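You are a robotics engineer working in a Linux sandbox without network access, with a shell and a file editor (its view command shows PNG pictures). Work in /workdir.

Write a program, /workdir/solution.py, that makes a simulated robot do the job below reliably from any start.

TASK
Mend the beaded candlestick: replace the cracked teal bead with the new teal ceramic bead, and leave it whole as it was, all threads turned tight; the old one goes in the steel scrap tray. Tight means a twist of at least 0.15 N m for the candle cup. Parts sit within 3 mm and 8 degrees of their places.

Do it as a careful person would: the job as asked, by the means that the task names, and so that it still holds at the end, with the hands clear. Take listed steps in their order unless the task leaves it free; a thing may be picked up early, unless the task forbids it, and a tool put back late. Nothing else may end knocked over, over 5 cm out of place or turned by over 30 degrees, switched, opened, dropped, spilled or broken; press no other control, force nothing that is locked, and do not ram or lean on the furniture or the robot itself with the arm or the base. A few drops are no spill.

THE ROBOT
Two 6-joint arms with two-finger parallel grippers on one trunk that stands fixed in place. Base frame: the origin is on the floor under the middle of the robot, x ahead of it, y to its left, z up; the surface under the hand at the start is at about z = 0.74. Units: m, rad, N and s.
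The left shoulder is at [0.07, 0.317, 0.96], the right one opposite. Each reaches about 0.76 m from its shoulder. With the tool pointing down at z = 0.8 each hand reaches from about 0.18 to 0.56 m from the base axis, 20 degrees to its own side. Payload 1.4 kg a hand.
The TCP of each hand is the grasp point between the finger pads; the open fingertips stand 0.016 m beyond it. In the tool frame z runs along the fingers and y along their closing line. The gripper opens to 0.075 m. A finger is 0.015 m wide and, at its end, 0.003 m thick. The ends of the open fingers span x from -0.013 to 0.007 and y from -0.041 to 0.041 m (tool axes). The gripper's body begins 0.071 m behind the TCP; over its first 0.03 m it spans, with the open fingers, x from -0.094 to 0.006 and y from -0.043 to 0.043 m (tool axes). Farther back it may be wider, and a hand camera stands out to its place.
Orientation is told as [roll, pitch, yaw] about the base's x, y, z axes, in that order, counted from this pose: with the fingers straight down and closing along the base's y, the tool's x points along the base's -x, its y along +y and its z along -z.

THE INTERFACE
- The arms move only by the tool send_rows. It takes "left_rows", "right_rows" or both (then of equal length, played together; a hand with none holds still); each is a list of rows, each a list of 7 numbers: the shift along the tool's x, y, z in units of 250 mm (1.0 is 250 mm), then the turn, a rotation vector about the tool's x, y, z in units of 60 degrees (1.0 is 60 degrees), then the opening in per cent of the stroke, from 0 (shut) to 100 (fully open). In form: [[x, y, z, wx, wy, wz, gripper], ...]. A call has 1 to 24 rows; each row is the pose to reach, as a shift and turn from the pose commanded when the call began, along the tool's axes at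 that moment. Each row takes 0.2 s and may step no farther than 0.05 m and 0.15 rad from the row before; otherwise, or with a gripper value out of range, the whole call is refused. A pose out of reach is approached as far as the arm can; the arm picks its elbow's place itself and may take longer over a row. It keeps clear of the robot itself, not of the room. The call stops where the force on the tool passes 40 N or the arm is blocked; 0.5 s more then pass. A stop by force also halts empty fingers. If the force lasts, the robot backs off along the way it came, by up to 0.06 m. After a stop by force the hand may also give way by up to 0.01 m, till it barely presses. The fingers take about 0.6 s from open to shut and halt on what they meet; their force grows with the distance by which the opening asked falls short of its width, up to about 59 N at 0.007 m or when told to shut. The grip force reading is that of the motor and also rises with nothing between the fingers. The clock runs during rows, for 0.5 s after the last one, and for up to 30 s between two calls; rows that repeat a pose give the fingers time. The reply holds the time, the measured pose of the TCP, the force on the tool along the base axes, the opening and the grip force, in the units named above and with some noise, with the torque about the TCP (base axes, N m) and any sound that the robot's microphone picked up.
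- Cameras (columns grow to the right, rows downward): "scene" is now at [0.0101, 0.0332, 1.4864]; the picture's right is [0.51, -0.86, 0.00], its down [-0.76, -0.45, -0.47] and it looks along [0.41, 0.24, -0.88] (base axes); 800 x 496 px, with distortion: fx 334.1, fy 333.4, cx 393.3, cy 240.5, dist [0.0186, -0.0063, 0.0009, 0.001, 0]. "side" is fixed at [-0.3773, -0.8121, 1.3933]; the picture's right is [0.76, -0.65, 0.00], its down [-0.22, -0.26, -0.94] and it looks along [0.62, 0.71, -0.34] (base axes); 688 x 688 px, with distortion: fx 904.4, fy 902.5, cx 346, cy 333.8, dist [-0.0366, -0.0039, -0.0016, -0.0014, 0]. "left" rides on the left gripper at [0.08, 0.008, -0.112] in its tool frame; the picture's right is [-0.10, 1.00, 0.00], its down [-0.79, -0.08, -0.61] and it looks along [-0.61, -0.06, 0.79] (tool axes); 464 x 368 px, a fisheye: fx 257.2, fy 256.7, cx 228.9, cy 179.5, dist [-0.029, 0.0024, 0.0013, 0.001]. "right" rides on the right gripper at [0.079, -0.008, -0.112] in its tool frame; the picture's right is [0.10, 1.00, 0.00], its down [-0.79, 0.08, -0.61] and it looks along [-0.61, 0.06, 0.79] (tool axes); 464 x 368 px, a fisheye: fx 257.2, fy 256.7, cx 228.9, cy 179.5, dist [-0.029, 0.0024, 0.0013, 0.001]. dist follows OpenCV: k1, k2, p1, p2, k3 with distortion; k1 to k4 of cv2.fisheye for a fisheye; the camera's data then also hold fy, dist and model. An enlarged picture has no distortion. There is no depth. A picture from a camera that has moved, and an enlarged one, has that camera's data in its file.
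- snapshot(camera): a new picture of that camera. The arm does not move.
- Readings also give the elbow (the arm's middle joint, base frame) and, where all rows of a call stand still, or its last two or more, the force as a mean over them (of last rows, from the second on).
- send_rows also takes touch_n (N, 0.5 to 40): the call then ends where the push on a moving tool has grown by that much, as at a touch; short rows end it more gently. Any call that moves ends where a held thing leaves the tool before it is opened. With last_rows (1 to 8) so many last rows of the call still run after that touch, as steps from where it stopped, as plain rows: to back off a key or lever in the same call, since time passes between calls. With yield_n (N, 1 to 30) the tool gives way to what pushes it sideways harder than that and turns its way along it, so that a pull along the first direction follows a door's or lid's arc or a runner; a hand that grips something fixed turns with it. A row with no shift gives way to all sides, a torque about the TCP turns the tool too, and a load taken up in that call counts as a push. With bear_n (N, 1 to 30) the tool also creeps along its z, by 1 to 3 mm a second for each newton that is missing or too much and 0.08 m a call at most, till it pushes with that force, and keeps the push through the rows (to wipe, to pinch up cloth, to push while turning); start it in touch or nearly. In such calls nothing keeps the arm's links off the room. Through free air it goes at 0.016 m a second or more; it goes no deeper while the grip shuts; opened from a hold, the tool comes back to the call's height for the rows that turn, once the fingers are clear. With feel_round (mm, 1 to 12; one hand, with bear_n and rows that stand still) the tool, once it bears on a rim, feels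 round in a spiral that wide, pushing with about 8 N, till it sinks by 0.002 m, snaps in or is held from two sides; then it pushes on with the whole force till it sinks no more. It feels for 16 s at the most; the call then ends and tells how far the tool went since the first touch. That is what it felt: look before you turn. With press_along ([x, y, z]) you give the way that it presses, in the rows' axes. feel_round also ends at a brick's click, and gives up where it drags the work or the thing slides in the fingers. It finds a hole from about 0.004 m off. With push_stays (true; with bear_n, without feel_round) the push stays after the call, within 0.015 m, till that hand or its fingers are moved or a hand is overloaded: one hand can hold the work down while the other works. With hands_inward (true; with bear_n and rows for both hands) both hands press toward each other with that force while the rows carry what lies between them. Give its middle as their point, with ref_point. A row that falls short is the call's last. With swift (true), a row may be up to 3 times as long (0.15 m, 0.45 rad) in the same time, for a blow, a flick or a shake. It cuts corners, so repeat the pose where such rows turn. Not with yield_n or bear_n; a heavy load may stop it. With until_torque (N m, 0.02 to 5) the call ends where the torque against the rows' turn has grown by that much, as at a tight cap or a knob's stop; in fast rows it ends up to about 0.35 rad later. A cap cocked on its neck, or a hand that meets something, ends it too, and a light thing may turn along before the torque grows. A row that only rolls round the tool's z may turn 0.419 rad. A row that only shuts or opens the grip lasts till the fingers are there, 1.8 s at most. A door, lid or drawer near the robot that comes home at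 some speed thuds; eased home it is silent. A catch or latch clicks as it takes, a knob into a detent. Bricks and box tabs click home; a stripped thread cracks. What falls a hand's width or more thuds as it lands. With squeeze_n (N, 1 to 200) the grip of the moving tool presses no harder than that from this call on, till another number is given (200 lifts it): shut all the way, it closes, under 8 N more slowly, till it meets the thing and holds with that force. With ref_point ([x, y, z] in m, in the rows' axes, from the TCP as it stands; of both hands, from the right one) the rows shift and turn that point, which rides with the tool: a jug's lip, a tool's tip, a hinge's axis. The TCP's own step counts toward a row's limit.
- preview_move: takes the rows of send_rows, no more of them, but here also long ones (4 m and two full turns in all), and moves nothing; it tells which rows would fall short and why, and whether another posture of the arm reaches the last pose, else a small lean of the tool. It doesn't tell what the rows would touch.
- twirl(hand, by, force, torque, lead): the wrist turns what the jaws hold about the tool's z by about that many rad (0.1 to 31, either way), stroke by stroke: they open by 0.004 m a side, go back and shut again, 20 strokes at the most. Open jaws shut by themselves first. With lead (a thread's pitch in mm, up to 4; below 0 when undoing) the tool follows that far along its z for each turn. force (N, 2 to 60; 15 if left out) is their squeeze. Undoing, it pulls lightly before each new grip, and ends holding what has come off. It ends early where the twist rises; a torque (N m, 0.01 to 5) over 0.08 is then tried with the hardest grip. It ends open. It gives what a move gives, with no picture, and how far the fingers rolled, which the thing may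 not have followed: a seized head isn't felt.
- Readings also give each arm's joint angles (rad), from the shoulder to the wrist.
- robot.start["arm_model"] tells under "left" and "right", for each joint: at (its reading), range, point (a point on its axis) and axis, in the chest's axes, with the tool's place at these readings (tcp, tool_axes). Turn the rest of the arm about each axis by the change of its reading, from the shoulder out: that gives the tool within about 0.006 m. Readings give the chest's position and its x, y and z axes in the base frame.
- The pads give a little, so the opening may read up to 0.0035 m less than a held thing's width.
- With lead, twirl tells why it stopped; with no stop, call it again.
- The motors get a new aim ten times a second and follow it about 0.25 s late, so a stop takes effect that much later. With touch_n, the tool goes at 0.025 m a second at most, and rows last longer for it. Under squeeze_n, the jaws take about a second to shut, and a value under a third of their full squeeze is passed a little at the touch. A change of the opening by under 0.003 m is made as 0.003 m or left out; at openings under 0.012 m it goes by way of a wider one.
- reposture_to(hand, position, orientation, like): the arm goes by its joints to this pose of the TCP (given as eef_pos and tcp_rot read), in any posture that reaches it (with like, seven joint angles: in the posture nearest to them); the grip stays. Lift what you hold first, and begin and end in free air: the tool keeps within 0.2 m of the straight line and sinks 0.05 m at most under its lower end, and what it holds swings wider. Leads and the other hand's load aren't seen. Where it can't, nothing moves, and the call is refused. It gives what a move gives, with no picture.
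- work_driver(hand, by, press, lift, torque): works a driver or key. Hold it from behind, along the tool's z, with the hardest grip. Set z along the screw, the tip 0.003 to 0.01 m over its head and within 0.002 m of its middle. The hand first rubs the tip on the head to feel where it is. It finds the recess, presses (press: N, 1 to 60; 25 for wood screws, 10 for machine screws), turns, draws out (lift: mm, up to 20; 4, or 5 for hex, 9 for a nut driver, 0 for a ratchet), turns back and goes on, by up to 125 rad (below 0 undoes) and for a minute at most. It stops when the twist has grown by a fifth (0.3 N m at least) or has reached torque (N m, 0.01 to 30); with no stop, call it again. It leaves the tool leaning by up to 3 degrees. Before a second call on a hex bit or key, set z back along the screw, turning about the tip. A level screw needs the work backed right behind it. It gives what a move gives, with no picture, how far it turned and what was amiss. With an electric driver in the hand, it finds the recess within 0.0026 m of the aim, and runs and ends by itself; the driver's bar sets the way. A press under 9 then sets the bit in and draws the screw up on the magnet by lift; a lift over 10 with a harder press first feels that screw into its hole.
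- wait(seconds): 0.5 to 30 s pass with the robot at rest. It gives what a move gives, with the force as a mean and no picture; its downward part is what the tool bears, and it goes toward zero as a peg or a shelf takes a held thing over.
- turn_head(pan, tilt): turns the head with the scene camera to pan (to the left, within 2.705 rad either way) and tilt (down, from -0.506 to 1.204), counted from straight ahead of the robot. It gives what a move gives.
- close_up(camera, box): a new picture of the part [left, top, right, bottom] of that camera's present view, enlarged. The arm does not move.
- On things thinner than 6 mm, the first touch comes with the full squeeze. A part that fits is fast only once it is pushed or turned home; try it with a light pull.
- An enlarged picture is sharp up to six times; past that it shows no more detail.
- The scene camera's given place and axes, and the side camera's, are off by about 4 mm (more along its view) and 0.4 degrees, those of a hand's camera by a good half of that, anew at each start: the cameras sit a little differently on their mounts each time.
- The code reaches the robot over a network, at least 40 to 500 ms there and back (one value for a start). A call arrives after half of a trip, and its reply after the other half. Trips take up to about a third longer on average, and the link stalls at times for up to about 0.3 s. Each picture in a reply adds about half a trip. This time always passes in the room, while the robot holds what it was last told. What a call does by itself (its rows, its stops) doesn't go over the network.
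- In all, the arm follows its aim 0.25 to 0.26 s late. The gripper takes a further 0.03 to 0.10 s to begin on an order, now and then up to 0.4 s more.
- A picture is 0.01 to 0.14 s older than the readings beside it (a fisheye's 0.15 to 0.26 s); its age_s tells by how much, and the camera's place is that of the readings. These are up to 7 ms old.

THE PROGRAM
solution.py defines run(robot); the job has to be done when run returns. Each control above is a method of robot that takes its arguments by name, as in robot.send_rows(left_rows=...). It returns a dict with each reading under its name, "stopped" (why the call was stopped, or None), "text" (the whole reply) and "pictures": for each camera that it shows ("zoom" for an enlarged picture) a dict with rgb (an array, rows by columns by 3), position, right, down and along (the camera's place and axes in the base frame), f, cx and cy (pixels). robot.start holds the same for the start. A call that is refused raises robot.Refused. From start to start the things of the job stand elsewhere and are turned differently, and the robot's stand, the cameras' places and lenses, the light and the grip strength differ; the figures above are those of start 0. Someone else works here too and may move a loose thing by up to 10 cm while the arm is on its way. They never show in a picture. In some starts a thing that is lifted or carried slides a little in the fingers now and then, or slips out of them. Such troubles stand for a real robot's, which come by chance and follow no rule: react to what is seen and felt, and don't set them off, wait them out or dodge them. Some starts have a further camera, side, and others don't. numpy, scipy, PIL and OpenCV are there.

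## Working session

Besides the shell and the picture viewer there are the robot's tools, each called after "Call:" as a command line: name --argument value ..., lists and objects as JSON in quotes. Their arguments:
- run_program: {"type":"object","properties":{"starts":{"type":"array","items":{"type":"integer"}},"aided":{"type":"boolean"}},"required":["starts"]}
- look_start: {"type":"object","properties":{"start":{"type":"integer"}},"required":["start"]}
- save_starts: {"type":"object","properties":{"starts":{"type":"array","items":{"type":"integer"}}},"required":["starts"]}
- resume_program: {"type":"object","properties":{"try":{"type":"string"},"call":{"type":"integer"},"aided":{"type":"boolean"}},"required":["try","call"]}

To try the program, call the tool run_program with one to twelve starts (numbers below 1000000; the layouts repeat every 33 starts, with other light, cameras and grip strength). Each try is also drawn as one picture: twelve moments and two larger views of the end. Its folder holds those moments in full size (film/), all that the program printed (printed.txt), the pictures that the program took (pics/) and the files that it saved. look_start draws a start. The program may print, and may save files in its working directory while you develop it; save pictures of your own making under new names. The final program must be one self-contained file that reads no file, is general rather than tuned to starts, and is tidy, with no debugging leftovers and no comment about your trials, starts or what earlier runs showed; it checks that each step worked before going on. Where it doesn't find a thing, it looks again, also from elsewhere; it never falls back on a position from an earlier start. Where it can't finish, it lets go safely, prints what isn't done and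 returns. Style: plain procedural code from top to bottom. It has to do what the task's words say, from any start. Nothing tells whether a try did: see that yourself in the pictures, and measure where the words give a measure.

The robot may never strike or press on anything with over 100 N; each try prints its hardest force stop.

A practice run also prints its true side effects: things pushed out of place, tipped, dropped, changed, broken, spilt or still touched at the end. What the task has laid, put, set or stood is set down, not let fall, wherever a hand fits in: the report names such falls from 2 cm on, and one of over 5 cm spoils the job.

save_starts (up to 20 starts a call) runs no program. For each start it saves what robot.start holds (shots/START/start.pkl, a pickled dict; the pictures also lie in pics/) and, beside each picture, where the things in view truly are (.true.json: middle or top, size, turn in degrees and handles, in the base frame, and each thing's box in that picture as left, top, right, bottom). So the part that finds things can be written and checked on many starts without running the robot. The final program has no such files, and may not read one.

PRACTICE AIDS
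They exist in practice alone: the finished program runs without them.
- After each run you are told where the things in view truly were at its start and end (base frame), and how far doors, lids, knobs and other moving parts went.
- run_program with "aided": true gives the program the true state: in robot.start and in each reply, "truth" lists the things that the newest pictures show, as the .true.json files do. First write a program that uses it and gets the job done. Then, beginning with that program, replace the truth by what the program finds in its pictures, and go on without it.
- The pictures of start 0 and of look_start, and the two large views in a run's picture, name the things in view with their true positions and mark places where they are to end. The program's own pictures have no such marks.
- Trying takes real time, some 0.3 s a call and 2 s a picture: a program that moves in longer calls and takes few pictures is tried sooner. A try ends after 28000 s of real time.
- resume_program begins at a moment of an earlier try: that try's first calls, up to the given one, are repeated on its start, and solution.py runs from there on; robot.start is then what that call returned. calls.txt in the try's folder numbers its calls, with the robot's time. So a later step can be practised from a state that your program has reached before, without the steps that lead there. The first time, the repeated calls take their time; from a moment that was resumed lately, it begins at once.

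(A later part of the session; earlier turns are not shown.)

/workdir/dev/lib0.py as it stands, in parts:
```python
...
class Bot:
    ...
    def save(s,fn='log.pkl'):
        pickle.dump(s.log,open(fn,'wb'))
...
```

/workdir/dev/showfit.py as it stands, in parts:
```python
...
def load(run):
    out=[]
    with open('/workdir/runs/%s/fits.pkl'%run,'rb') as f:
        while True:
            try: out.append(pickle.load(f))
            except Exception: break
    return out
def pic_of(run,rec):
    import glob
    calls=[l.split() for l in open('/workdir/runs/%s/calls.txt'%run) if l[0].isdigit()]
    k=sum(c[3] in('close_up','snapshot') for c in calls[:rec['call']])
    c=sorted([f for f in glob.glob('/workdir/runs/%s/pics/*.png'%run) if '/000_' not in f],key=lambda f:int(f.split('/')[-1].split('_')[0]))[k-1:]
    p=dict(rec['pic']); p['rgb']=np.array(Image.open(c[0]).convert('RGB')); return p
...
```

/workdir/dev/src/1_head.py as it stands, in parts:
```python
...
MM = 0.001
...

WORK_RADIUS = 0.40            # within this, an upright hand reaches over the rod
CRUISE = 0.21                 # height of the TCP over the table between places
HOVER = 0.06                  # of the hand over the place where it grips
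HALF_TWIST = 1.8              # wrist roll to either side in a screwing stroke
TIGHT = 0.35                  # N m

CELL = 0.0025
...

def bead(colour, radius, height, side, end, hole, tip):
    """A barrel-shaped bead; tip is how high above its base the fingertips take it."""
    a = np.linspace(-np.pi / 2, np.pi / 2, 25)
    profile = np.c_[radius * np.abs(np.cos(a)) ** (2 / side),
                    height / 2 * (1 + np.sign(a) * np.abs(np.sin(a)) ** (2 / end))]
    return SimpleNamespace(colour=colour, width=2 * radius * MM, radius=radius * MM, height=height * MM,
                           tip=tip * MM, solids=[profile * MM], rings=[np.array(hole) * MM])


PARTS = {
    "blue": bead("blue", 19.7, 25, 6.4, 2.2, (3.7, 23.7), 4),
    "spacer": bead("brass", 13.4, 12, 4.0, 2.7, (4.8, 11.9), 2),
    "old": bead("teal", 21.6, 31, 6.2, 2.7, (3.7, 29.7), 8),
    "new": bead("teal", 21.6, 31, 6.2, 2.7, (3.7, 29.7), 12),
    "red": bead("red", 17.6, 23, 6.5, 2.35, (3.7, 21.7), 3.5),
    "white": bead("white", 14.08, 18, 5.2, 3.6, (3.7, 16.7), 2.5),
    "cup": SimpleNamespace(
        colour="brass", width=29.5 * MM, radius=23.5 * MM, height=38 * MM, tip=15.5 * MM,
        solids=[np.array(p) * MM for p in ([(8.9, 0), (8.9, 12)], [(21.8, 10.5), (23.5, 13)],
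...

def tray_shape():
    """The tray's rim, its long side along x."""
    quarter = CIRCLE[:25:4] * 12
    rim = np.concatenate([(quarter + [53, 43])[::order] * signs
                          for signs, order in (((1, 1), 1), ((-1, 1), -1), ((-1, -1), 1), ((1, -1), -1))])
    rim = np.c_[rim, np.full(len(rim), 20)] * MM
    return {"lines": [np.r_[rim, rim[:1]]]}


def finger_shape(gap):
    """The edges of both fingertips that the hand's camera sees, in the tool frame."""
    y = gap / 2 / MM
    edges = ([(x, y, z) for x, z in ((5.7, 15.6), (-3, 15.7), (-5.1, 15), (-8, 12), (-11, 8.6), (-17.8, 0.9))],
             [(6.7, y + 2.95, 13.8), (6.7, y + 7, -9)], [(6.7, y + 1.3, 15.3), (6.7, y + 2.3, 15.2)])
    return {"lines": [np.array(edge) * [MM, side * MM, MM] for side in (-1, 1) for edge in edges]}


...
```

View /workdir/dev/m1.png

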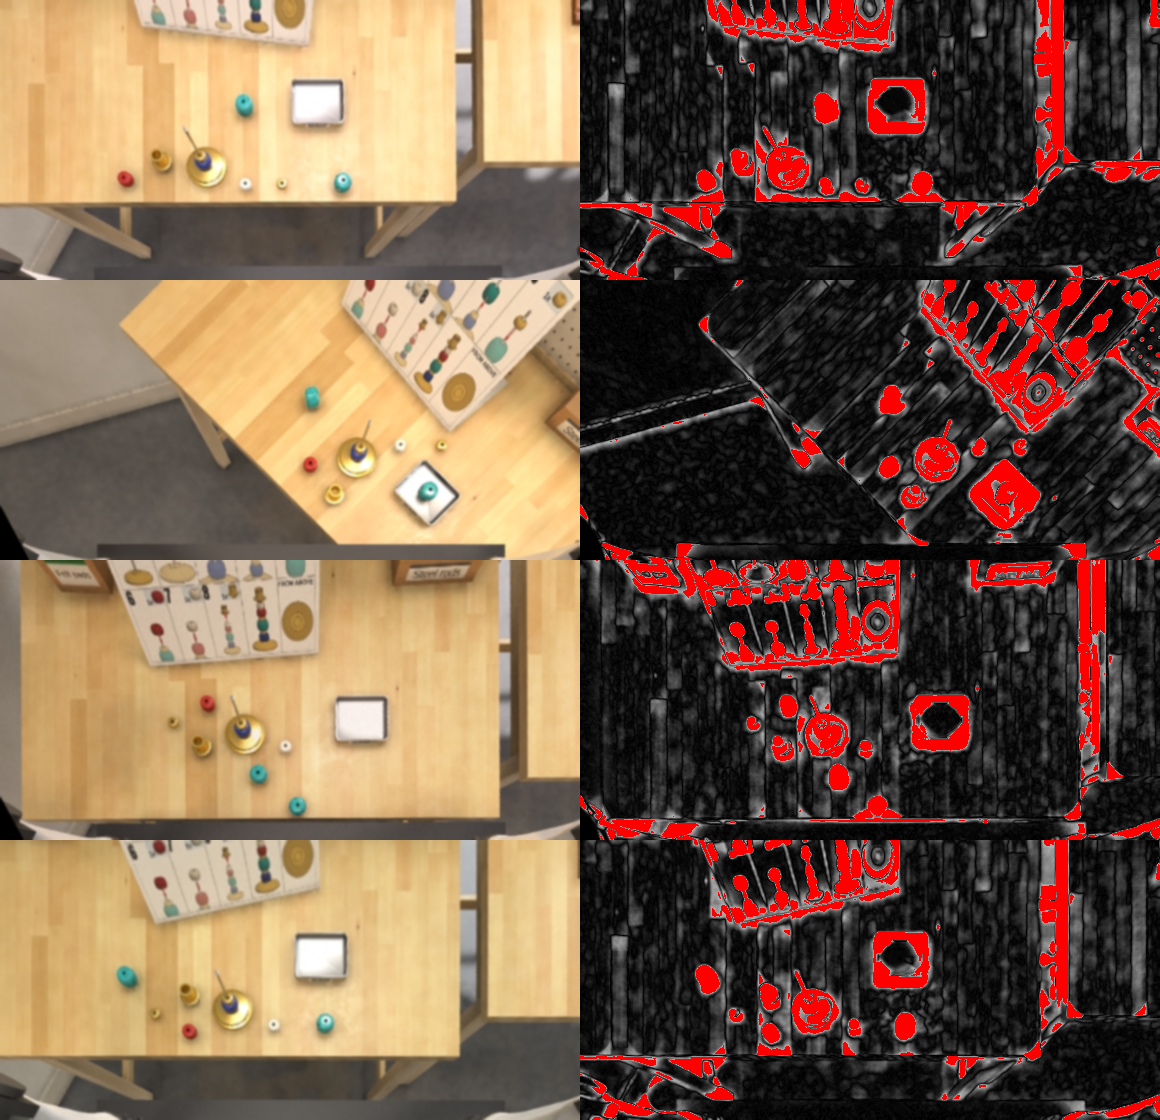

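View /workdir/dev/m.png

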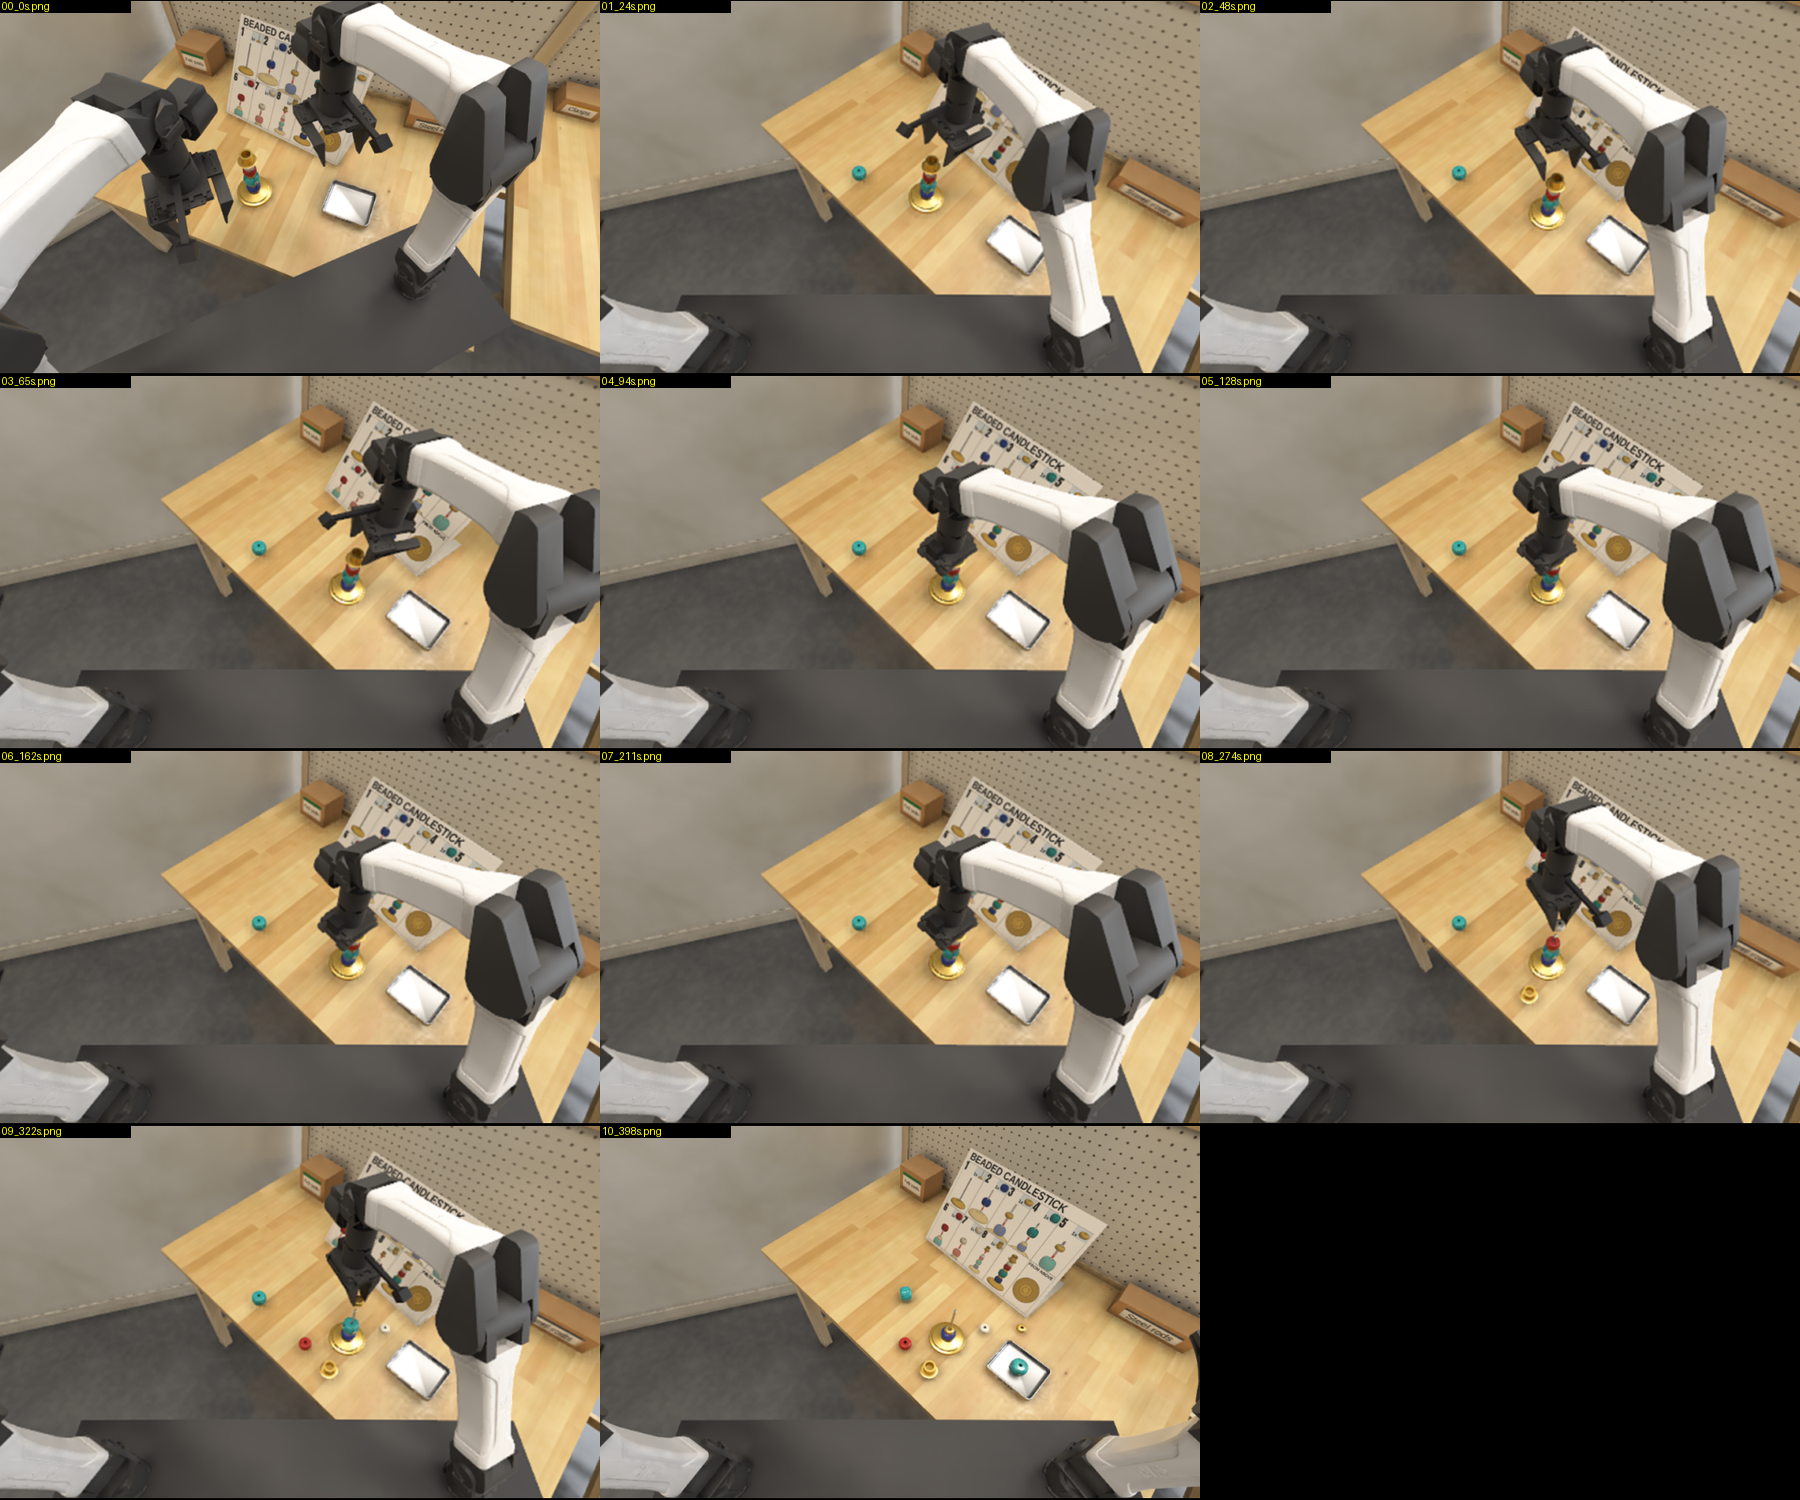

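```bash
cd /workdir; python3 - <<'E'
import json,glob
for s in (25,16,6,0):
    T=json.load(open(glob.glob('shots/%d/pics/*scene.true.json'%s)[0]))
    T=T if isinstance(T,list) else T.get('things',T)
    for t in T:
        if t['name']=='leaflet': print(s,t)
E
grep -a -n -A16 '== set spacer' runs/018_start25/log.txt | cut -c1-150;  grep -a -n -A8 '== set old' runs/018_start25/log.txt | cut -c1-150; python3 - <<'E'
import cv2,numpy as np,glob
fs=sorted(glob.glob('/workdir/runs/018_start25/map*.png'),key=lambda f:int(f.split('map')[-1][:-4]))
a,b=[cv2.imread(f)[:280,300:] for f in fs[:2]]
cv2.imwrite('/workdir/dev/m.png',cv2.resize(np.hstack([a,b]),None,fx=2.5,fy=2.5))
E
```

```text
25 {'name': 'leaflet', 'centre': [0.665, -0.297, 0.873], 'size': [0.42, 0.193, 0.265], 'yaw': -145.0, 'tilt': 0, 'foot_top_z': [0.74, 1.005], 'box': [302, 17, 499, 220]}
16 {'name': 'leaflet', 'centre': [0.601, -0.23, 0.873], 'size': [0.42, 0.193, 0.265], 'yaw': -146.0, 'tilt': 0, 'foot_top_z': [0.74, 1.005], 'box': [326, 60, 488, 232]}
6 {'name': 'leaflet', 'centre': [0.69, 0.171, 0.873], 'size': [0.42, 0.193, 0.265], 'yaw': -86.0, 'tilt': 0, 'foot_top_z': [0.74, 1.005], 'box': [272, 31, 473, 179]}
251:== set spacer [ 420. -355.  740.] [-1.35  0.  ]
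252-    #149 t328 r p[ 420.4 -355.5  821.4] e[ 0.4 -0.5  3.5] a0.4 y-77 F[-2  1  1] Tz-0.01 g25.1/26   
253-      TRUE brass spacer hi [ 0.431 -0.352  0.811] tilt 1 yaw -176.0
254-   held spacer [ 0.  -0.  15.9] was [-0.5  0.2 16.9] tilt [-1.1  1.9]
255-   is spacer score 0.57 colour 0.96
256-    #151 t330 r p[ 422.5 -354.9  764.4] e[2.4 0.3 0. ] a0.5 y-77 F[ 1 -1  1] Tz0.04 g25.1/27   ['the right forearm leant on something, up to 10 N'
257-    #152 t332 r p[ 421.  -355.5  756. ] e[ 0.9 -0.4  0.6] a0.2 y-78 F[-2  0  8] Tz-0.01 g25.1/26   ['the right forearm leant on something, up to 5
258-    #153 t334 r p[ 423.3 -355.3  756.9] e[2.3 0.2 0.9] a0.6 y-78 F[2 0 2] Tz-0.01 g38.8/0   
259-    #154 t336 r p[ 414.2 -355.   802.6] e[-5.8  0.2 -3.8] a1.6 y-77 F[ 0  1 -1] Tz-0.05 g38.8/0   
260-== take off old
261-    #155 t342 r p[ 393.8 -141.3  931.9] e[-0.1  1.   1.4] a0.2 y25 F[2 1 1] Tz-0.05 g60.8/0   
262-      TRUE brass spacer hi [ 0.433 -0.35   0.746] tilt 0 yaw -176.0
263-   stick [ 394.4 -143.   740. ] 0.66
264-   top old [-0.34 -0.38 59.91] expected 59.0
265-   is old score 0.77 colour 0.95
266-    #157 t345 r p[ 395.3 -144.   845.3] e[ 1.2 -0.6 -0.2] a0.5 y25 F[3 2 0] Tz-0.03 g60.8/0   
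267-   stick [ 395.3 -143.2  740.7] 0.62
277:== set old [ 302. -315.  744.] [-0.06  0.  ]
278-    #165 t360 r p[ 301.9 -315.   828.3] e[0.2 0.1 0.8] a0.4 y-4 F[0 0 1] Tz0.02 g41.4/16   
279-      TRUE cracked teal bead [ 0.312 -0.312  0.812] tilt 1 yaw -103.0
280-   held old [ 0.9 -0.3 32. ] was [ 1.   0.3 32.3] tilt [-2.   0.9]
281-   is old score 0.62 colour 0.99
282-    #167 t362 r p[ 303.3 -315.2  784.8] e[0.4 0.1 0.4] a0.2 y-4 F[1 0 0] Tz0.01 g41.4/17   
283-    #168 t364 r p[ 302.4 -314.7  776.2] e[-0.5  0.6  0.8] a0.3 y-3 F[ 0 -1  5] Tz0.00 g41.4/17   
284-    #169 t366 r p[ 302.5 -314.5  776.6] e[0.1 0.2 0.5] a0.0 y-3 F[0 0 0] Tz0.05 g55.5/0   
285-    #170 t368 r p[ 301.9 -316.2  823.6] e[-1.  -1.  -2.7] a0.6 y-3 F[ 1  0 -2] Tz0.00 g55.5/0   
```

View /workdir/dev/m.png

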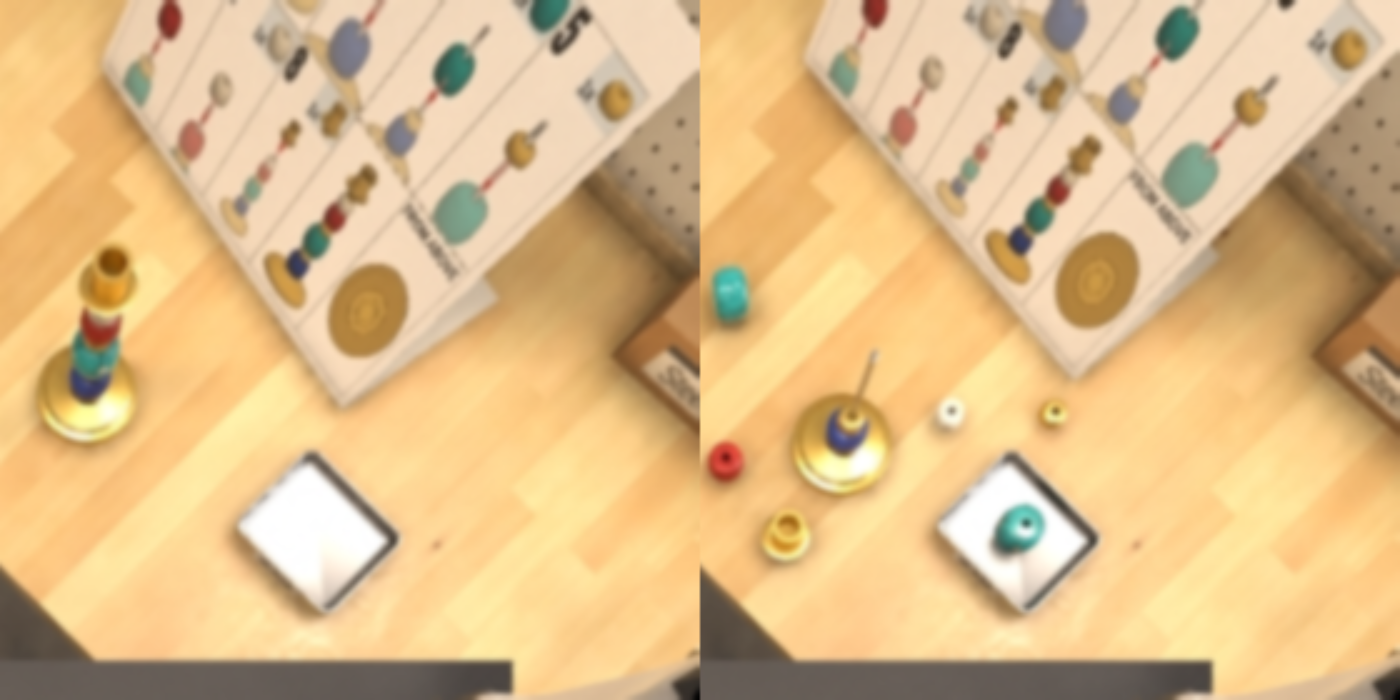

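```bash
cd /workdir; cat runs/01[678]_start*/log.txt | grep -a -o "\['.*'\]$" | grep -av "left hand: \|falls short" | sed 's/[0-9.]\+/N/g' | cut -c1-200 | sort | uniq -c | sort -rn | head -20; grep -a -c 'leant' runs/01[678]_start*/log.txt | grep -v ':0'; grep -a 'leant' runs/018_start25/log.txt | cut -c100-400; cat runs/01[678]_start*/log.txt | grep -a -o "stopped in.*" | sed 's/[0-9.]\+/N/g' | cut -c1-200 | sort | uniq -c | sort -rn | head
cd dev; cat > t17.py <<'E'
import showfit as S, main as M, numpy as np, cv2, glob
from PIL import Image
tiles=[]
for run in ['018_start13','018_start7','018_start4','018_start27','018_start25','017_start0','017_start1','017_start16']:
    R=[r for r in S.load(run) if 'lines' in r['shape'] and len(r['shape']['lines'])==1]
    if not R: continue
    r=R[0]; p=S.pic_of(run,r); im=cv2.resize(p['rgb'],(464,464)); print(run,r['call'],round(r['score'],2),np.round(r['place']*1000))
    tiles.append(im)
Image.fromarray(np.vstack([np.hstack(tiles[i:i+4]) for i in (0,4)])).save('m.png')
E
python3 t17.py
```

```text
      2 ['the right forearm leant on something, up to N N']
runs/018_start25/log.txt:2
e right forearm leant on something, up to 10 N']
['the right forearm leant on something, up to 5 N']
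      8 stopped in row N (left hand): the torque grew by the amount asked; the commanded pose is now the measured one 
      7 stopped in row N (right hand): the torque grew by the amount asked; the commanded pose is now the measured one 
      3 stopped in row N (right hand): the held thing left the tool; the commanded pose is now the measured one 
      2 stopped in row N (left hand): the held thing left the tool; the commanded pose is now the measured one 
018_start13 187 0.32 [543. -41. 739.]
018_start7 180 0.32 [528. -29. 742.]
018_start4 149 0.6 [449. -53. 733.]
018_start27 180 0.82 [ 548. -204.  731.]
018_start25 164 0.64 [ 302. -315.  735.]
017_start0 170 0.78 [445. -52. 737.]
017_start1 159 0.58 [492.  -6. 734.]
017_start16 159 0.64 [ 265. -348.  734.]
```

View /workdir/dev/m.png

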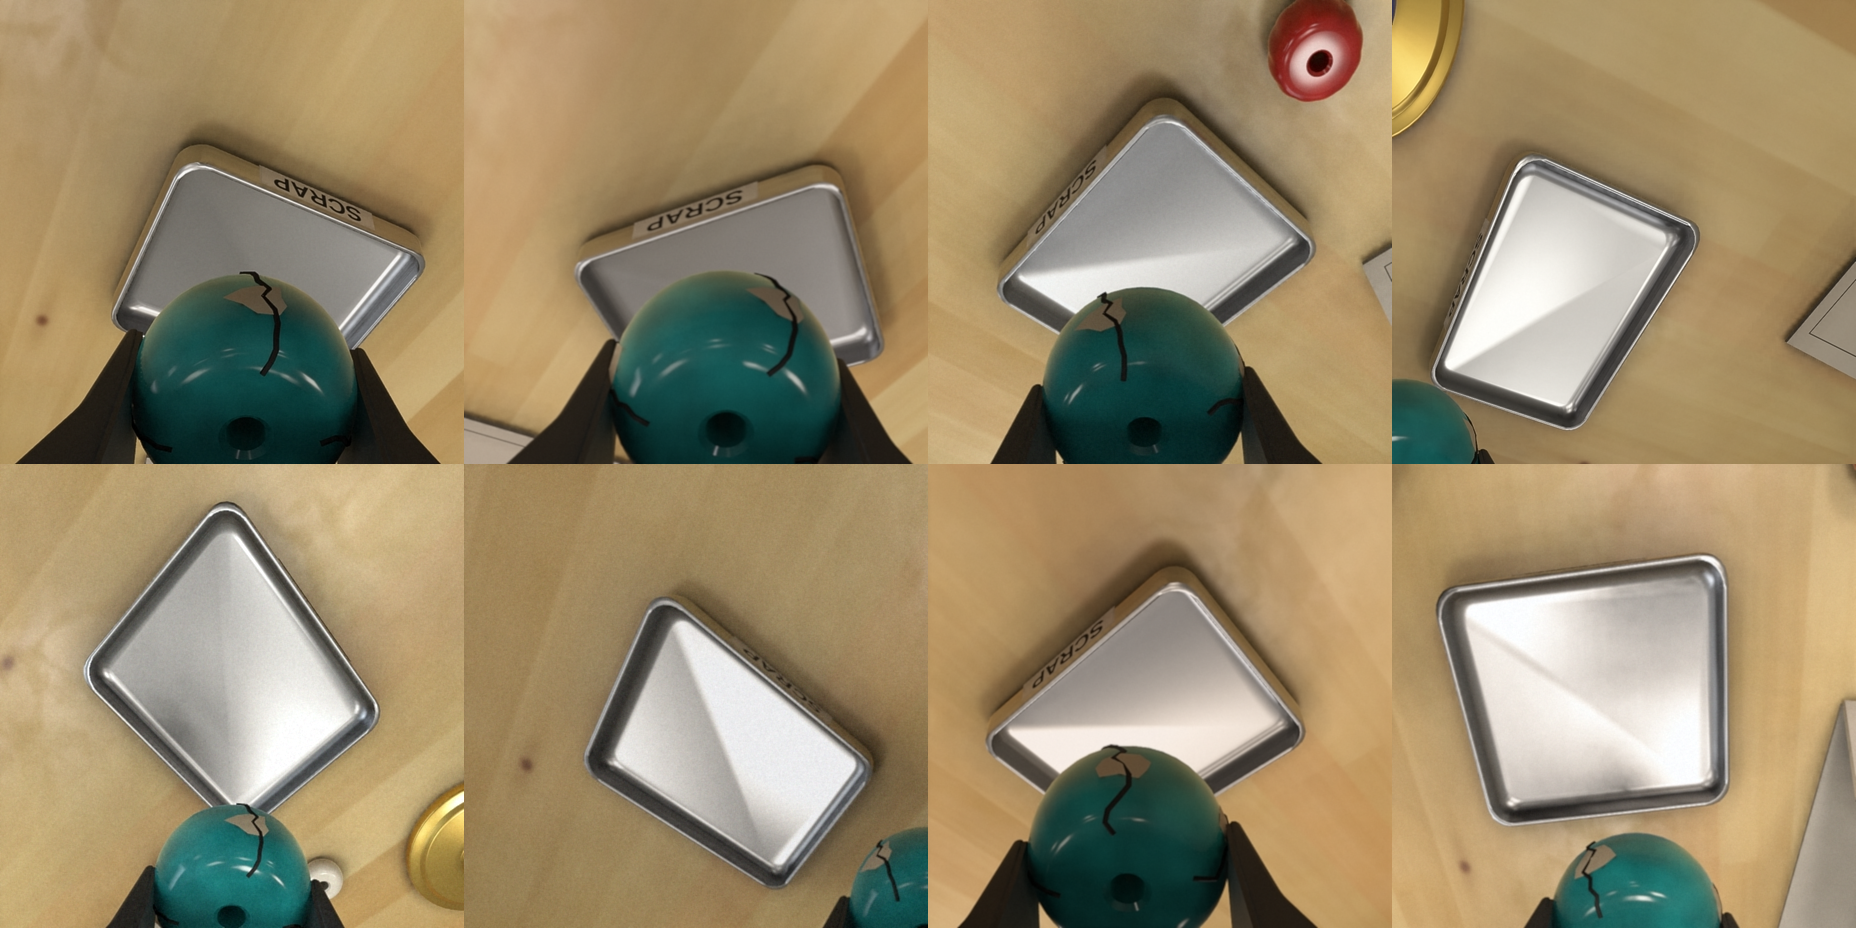

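```bash
cd /workdir/dev; rm -rf src_v2; cp -r src src_v2; python3 - <<'E'
import re
def sub(path, pairs):
    s=open(path).read()
    for a,b in pairs:
        assert s.count(a)==1,(path,a,s.count(a))
        s=s.replace(a,b)
    open(path,'w').write(s)

sub('src/1_head.py',[
('''WORK_RADIUS = 0.40            # within this, an upright hand reaches over the rod
CRUISE = 0.21                 # height of the TCP over the table between places
HOVER = 0.06                  # of the hand over the place where it grips
HALF_TWIST = 1.8              # wrist roll to either side in a screwing stroke
TIGHT = 0.35                  # N m
''','''WORK_RADIUS = 0.395           # within this, an upright hand reaches over the rod
CRUISE = 0.21                 # height of the TCP over the table that clears the candlestick
LOW = 0.085                   # the same where nothing tall is in the way
HOVER = 0.06                  # of the hand over the place where it grips
TWISTS = (0.0, 0.4, -0.4, 0.8, -0.8, 1.2, -1.2, 1.55, -1.55)   # wrist rolls to choose from
LEANS = (0.0, 0.15, 0.3, 0.45, 0.6)                            # outward leans of the fingers
SWINGS = LEANS + (-0.15, -0.3, -0.45, -0.6)
HALF_TWIST = 1.8              # wrist roll to either side in a screwing stroke
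BEAD_SQUEEZE = 40             # N
CUP_SQUEEZE = 50              # N
TIGHT = 0.45                  # N m as read, which includes the wrist's friction
MOST_STEPS = 60
MOST_MISHAPS = 12
'''),
('''def bead(colour, radius, height, side, end, hole, tip):''','''def bead(colour, radius, height, side, end, tip, rings=()):'''),
('''                           tip=tip * MM, solids=[profile * MM], rings=[np.array(hole) * MM])''',
 '''                           waist=height / 2 * MM, tip=tip * MM, solids=[profile * MM],
                           rings=[np.array(ring) * MM for ring in rings])'''),
('(3.7, 23.7), 4)','4)'),('(4.8, 11.9), 2)','2, rings=[(4.8, 11.9), (4.8, 0.1)])'),('(3.7, 29.7), 8)','8)'),('(3.7, 29.7), 12)','12)'),
('(3.7, 21.7), 3.5)','3.5)'),('(3.7, 16.7), 2.5)','2.5)'),
('height=38 * MM, tip=15.5 * MM','height=38 * MM, waist=12 * MM, tip=17.5 * MM'),
])
s=open('src/1_head.py').read()
a=s.index('def tray_shape'); b=s.index('def finger_shape')
s=s[:a]+s[b:]
open('src/1_head.py','w').write(s)
E
grep -n 'def \|^# ---' src/1_head.py src/2_vision.py | cut -c1-110
```

```text
src/1_head.py:56:# ---------------------------------------------------------------- shapes
src/1_head.py:60:def bead(colour, radius, height, side, end, tip, rings=()):
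src/1_head.py:88:def seat(stack):
src/1_head.py:93:def raised(solids, height):
src/1_head.py:97:def part_shape(name):
src/1_head.py:101:def stick_shape(stack, with_beads=False):
src/1_head.py:114:def finger_shape(gap):
src/1_head.py:122:def surface(profile, circle=CIRCLE):
src/1_head.py:128:def extent(shape, place, axes=np.eye(3)):
src/1_head.py:133:# ---------------------------------------------------------------- rotations
src/1_head.py:135:def turn(vector):
src/1_head.py:139:def turn_of(axes):
src/1_head.py:143:def facing(yaw, lean=0.0):
src/1_head.py:148:def yaw_and_lean(axes):
src/1_head.py:153:def apart(a, b):
src/2_vision.py:1:# ---------------------------------------------------------------- pictures
src/2_vision.py:3:def camera_axes(pic):
src/2_vision.py:7:def project(pic, points):
src/2_vision.py:24:def sample(image, pixels):
src/2_vision.py:29:def tints(rgb):
src/2_vision.py:35:def has_colour(rgb, colour):
src/2_vision.py:44:def in_view(pic, points):
src/2_vision.py:61:def covered(points, eye, solids):
src/2_vision.py:73:def space_out(points, pixels, spacing):
src/2_vision.py:84:def outline(pic, shape, place, axes):
src/2_vision.py:100:def gradients(pic, blur):
src/2_vision.py:107:def best_shift(pic, pixels, normals, reach):
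src/2_vision.py:122:def edge_offsets(pic, pixels, normals, spread):
src/2_vision.py:139:def fit(pic, shape, place, axes=np.eye(3), reach=0.0, rise=0.02, tilt=0.004, spin=1e-4, sp
src/2_vision.py:175:def colour_share(pic, name, found):
src/2_vision.py:182:def is_part(pic, name, found):
```

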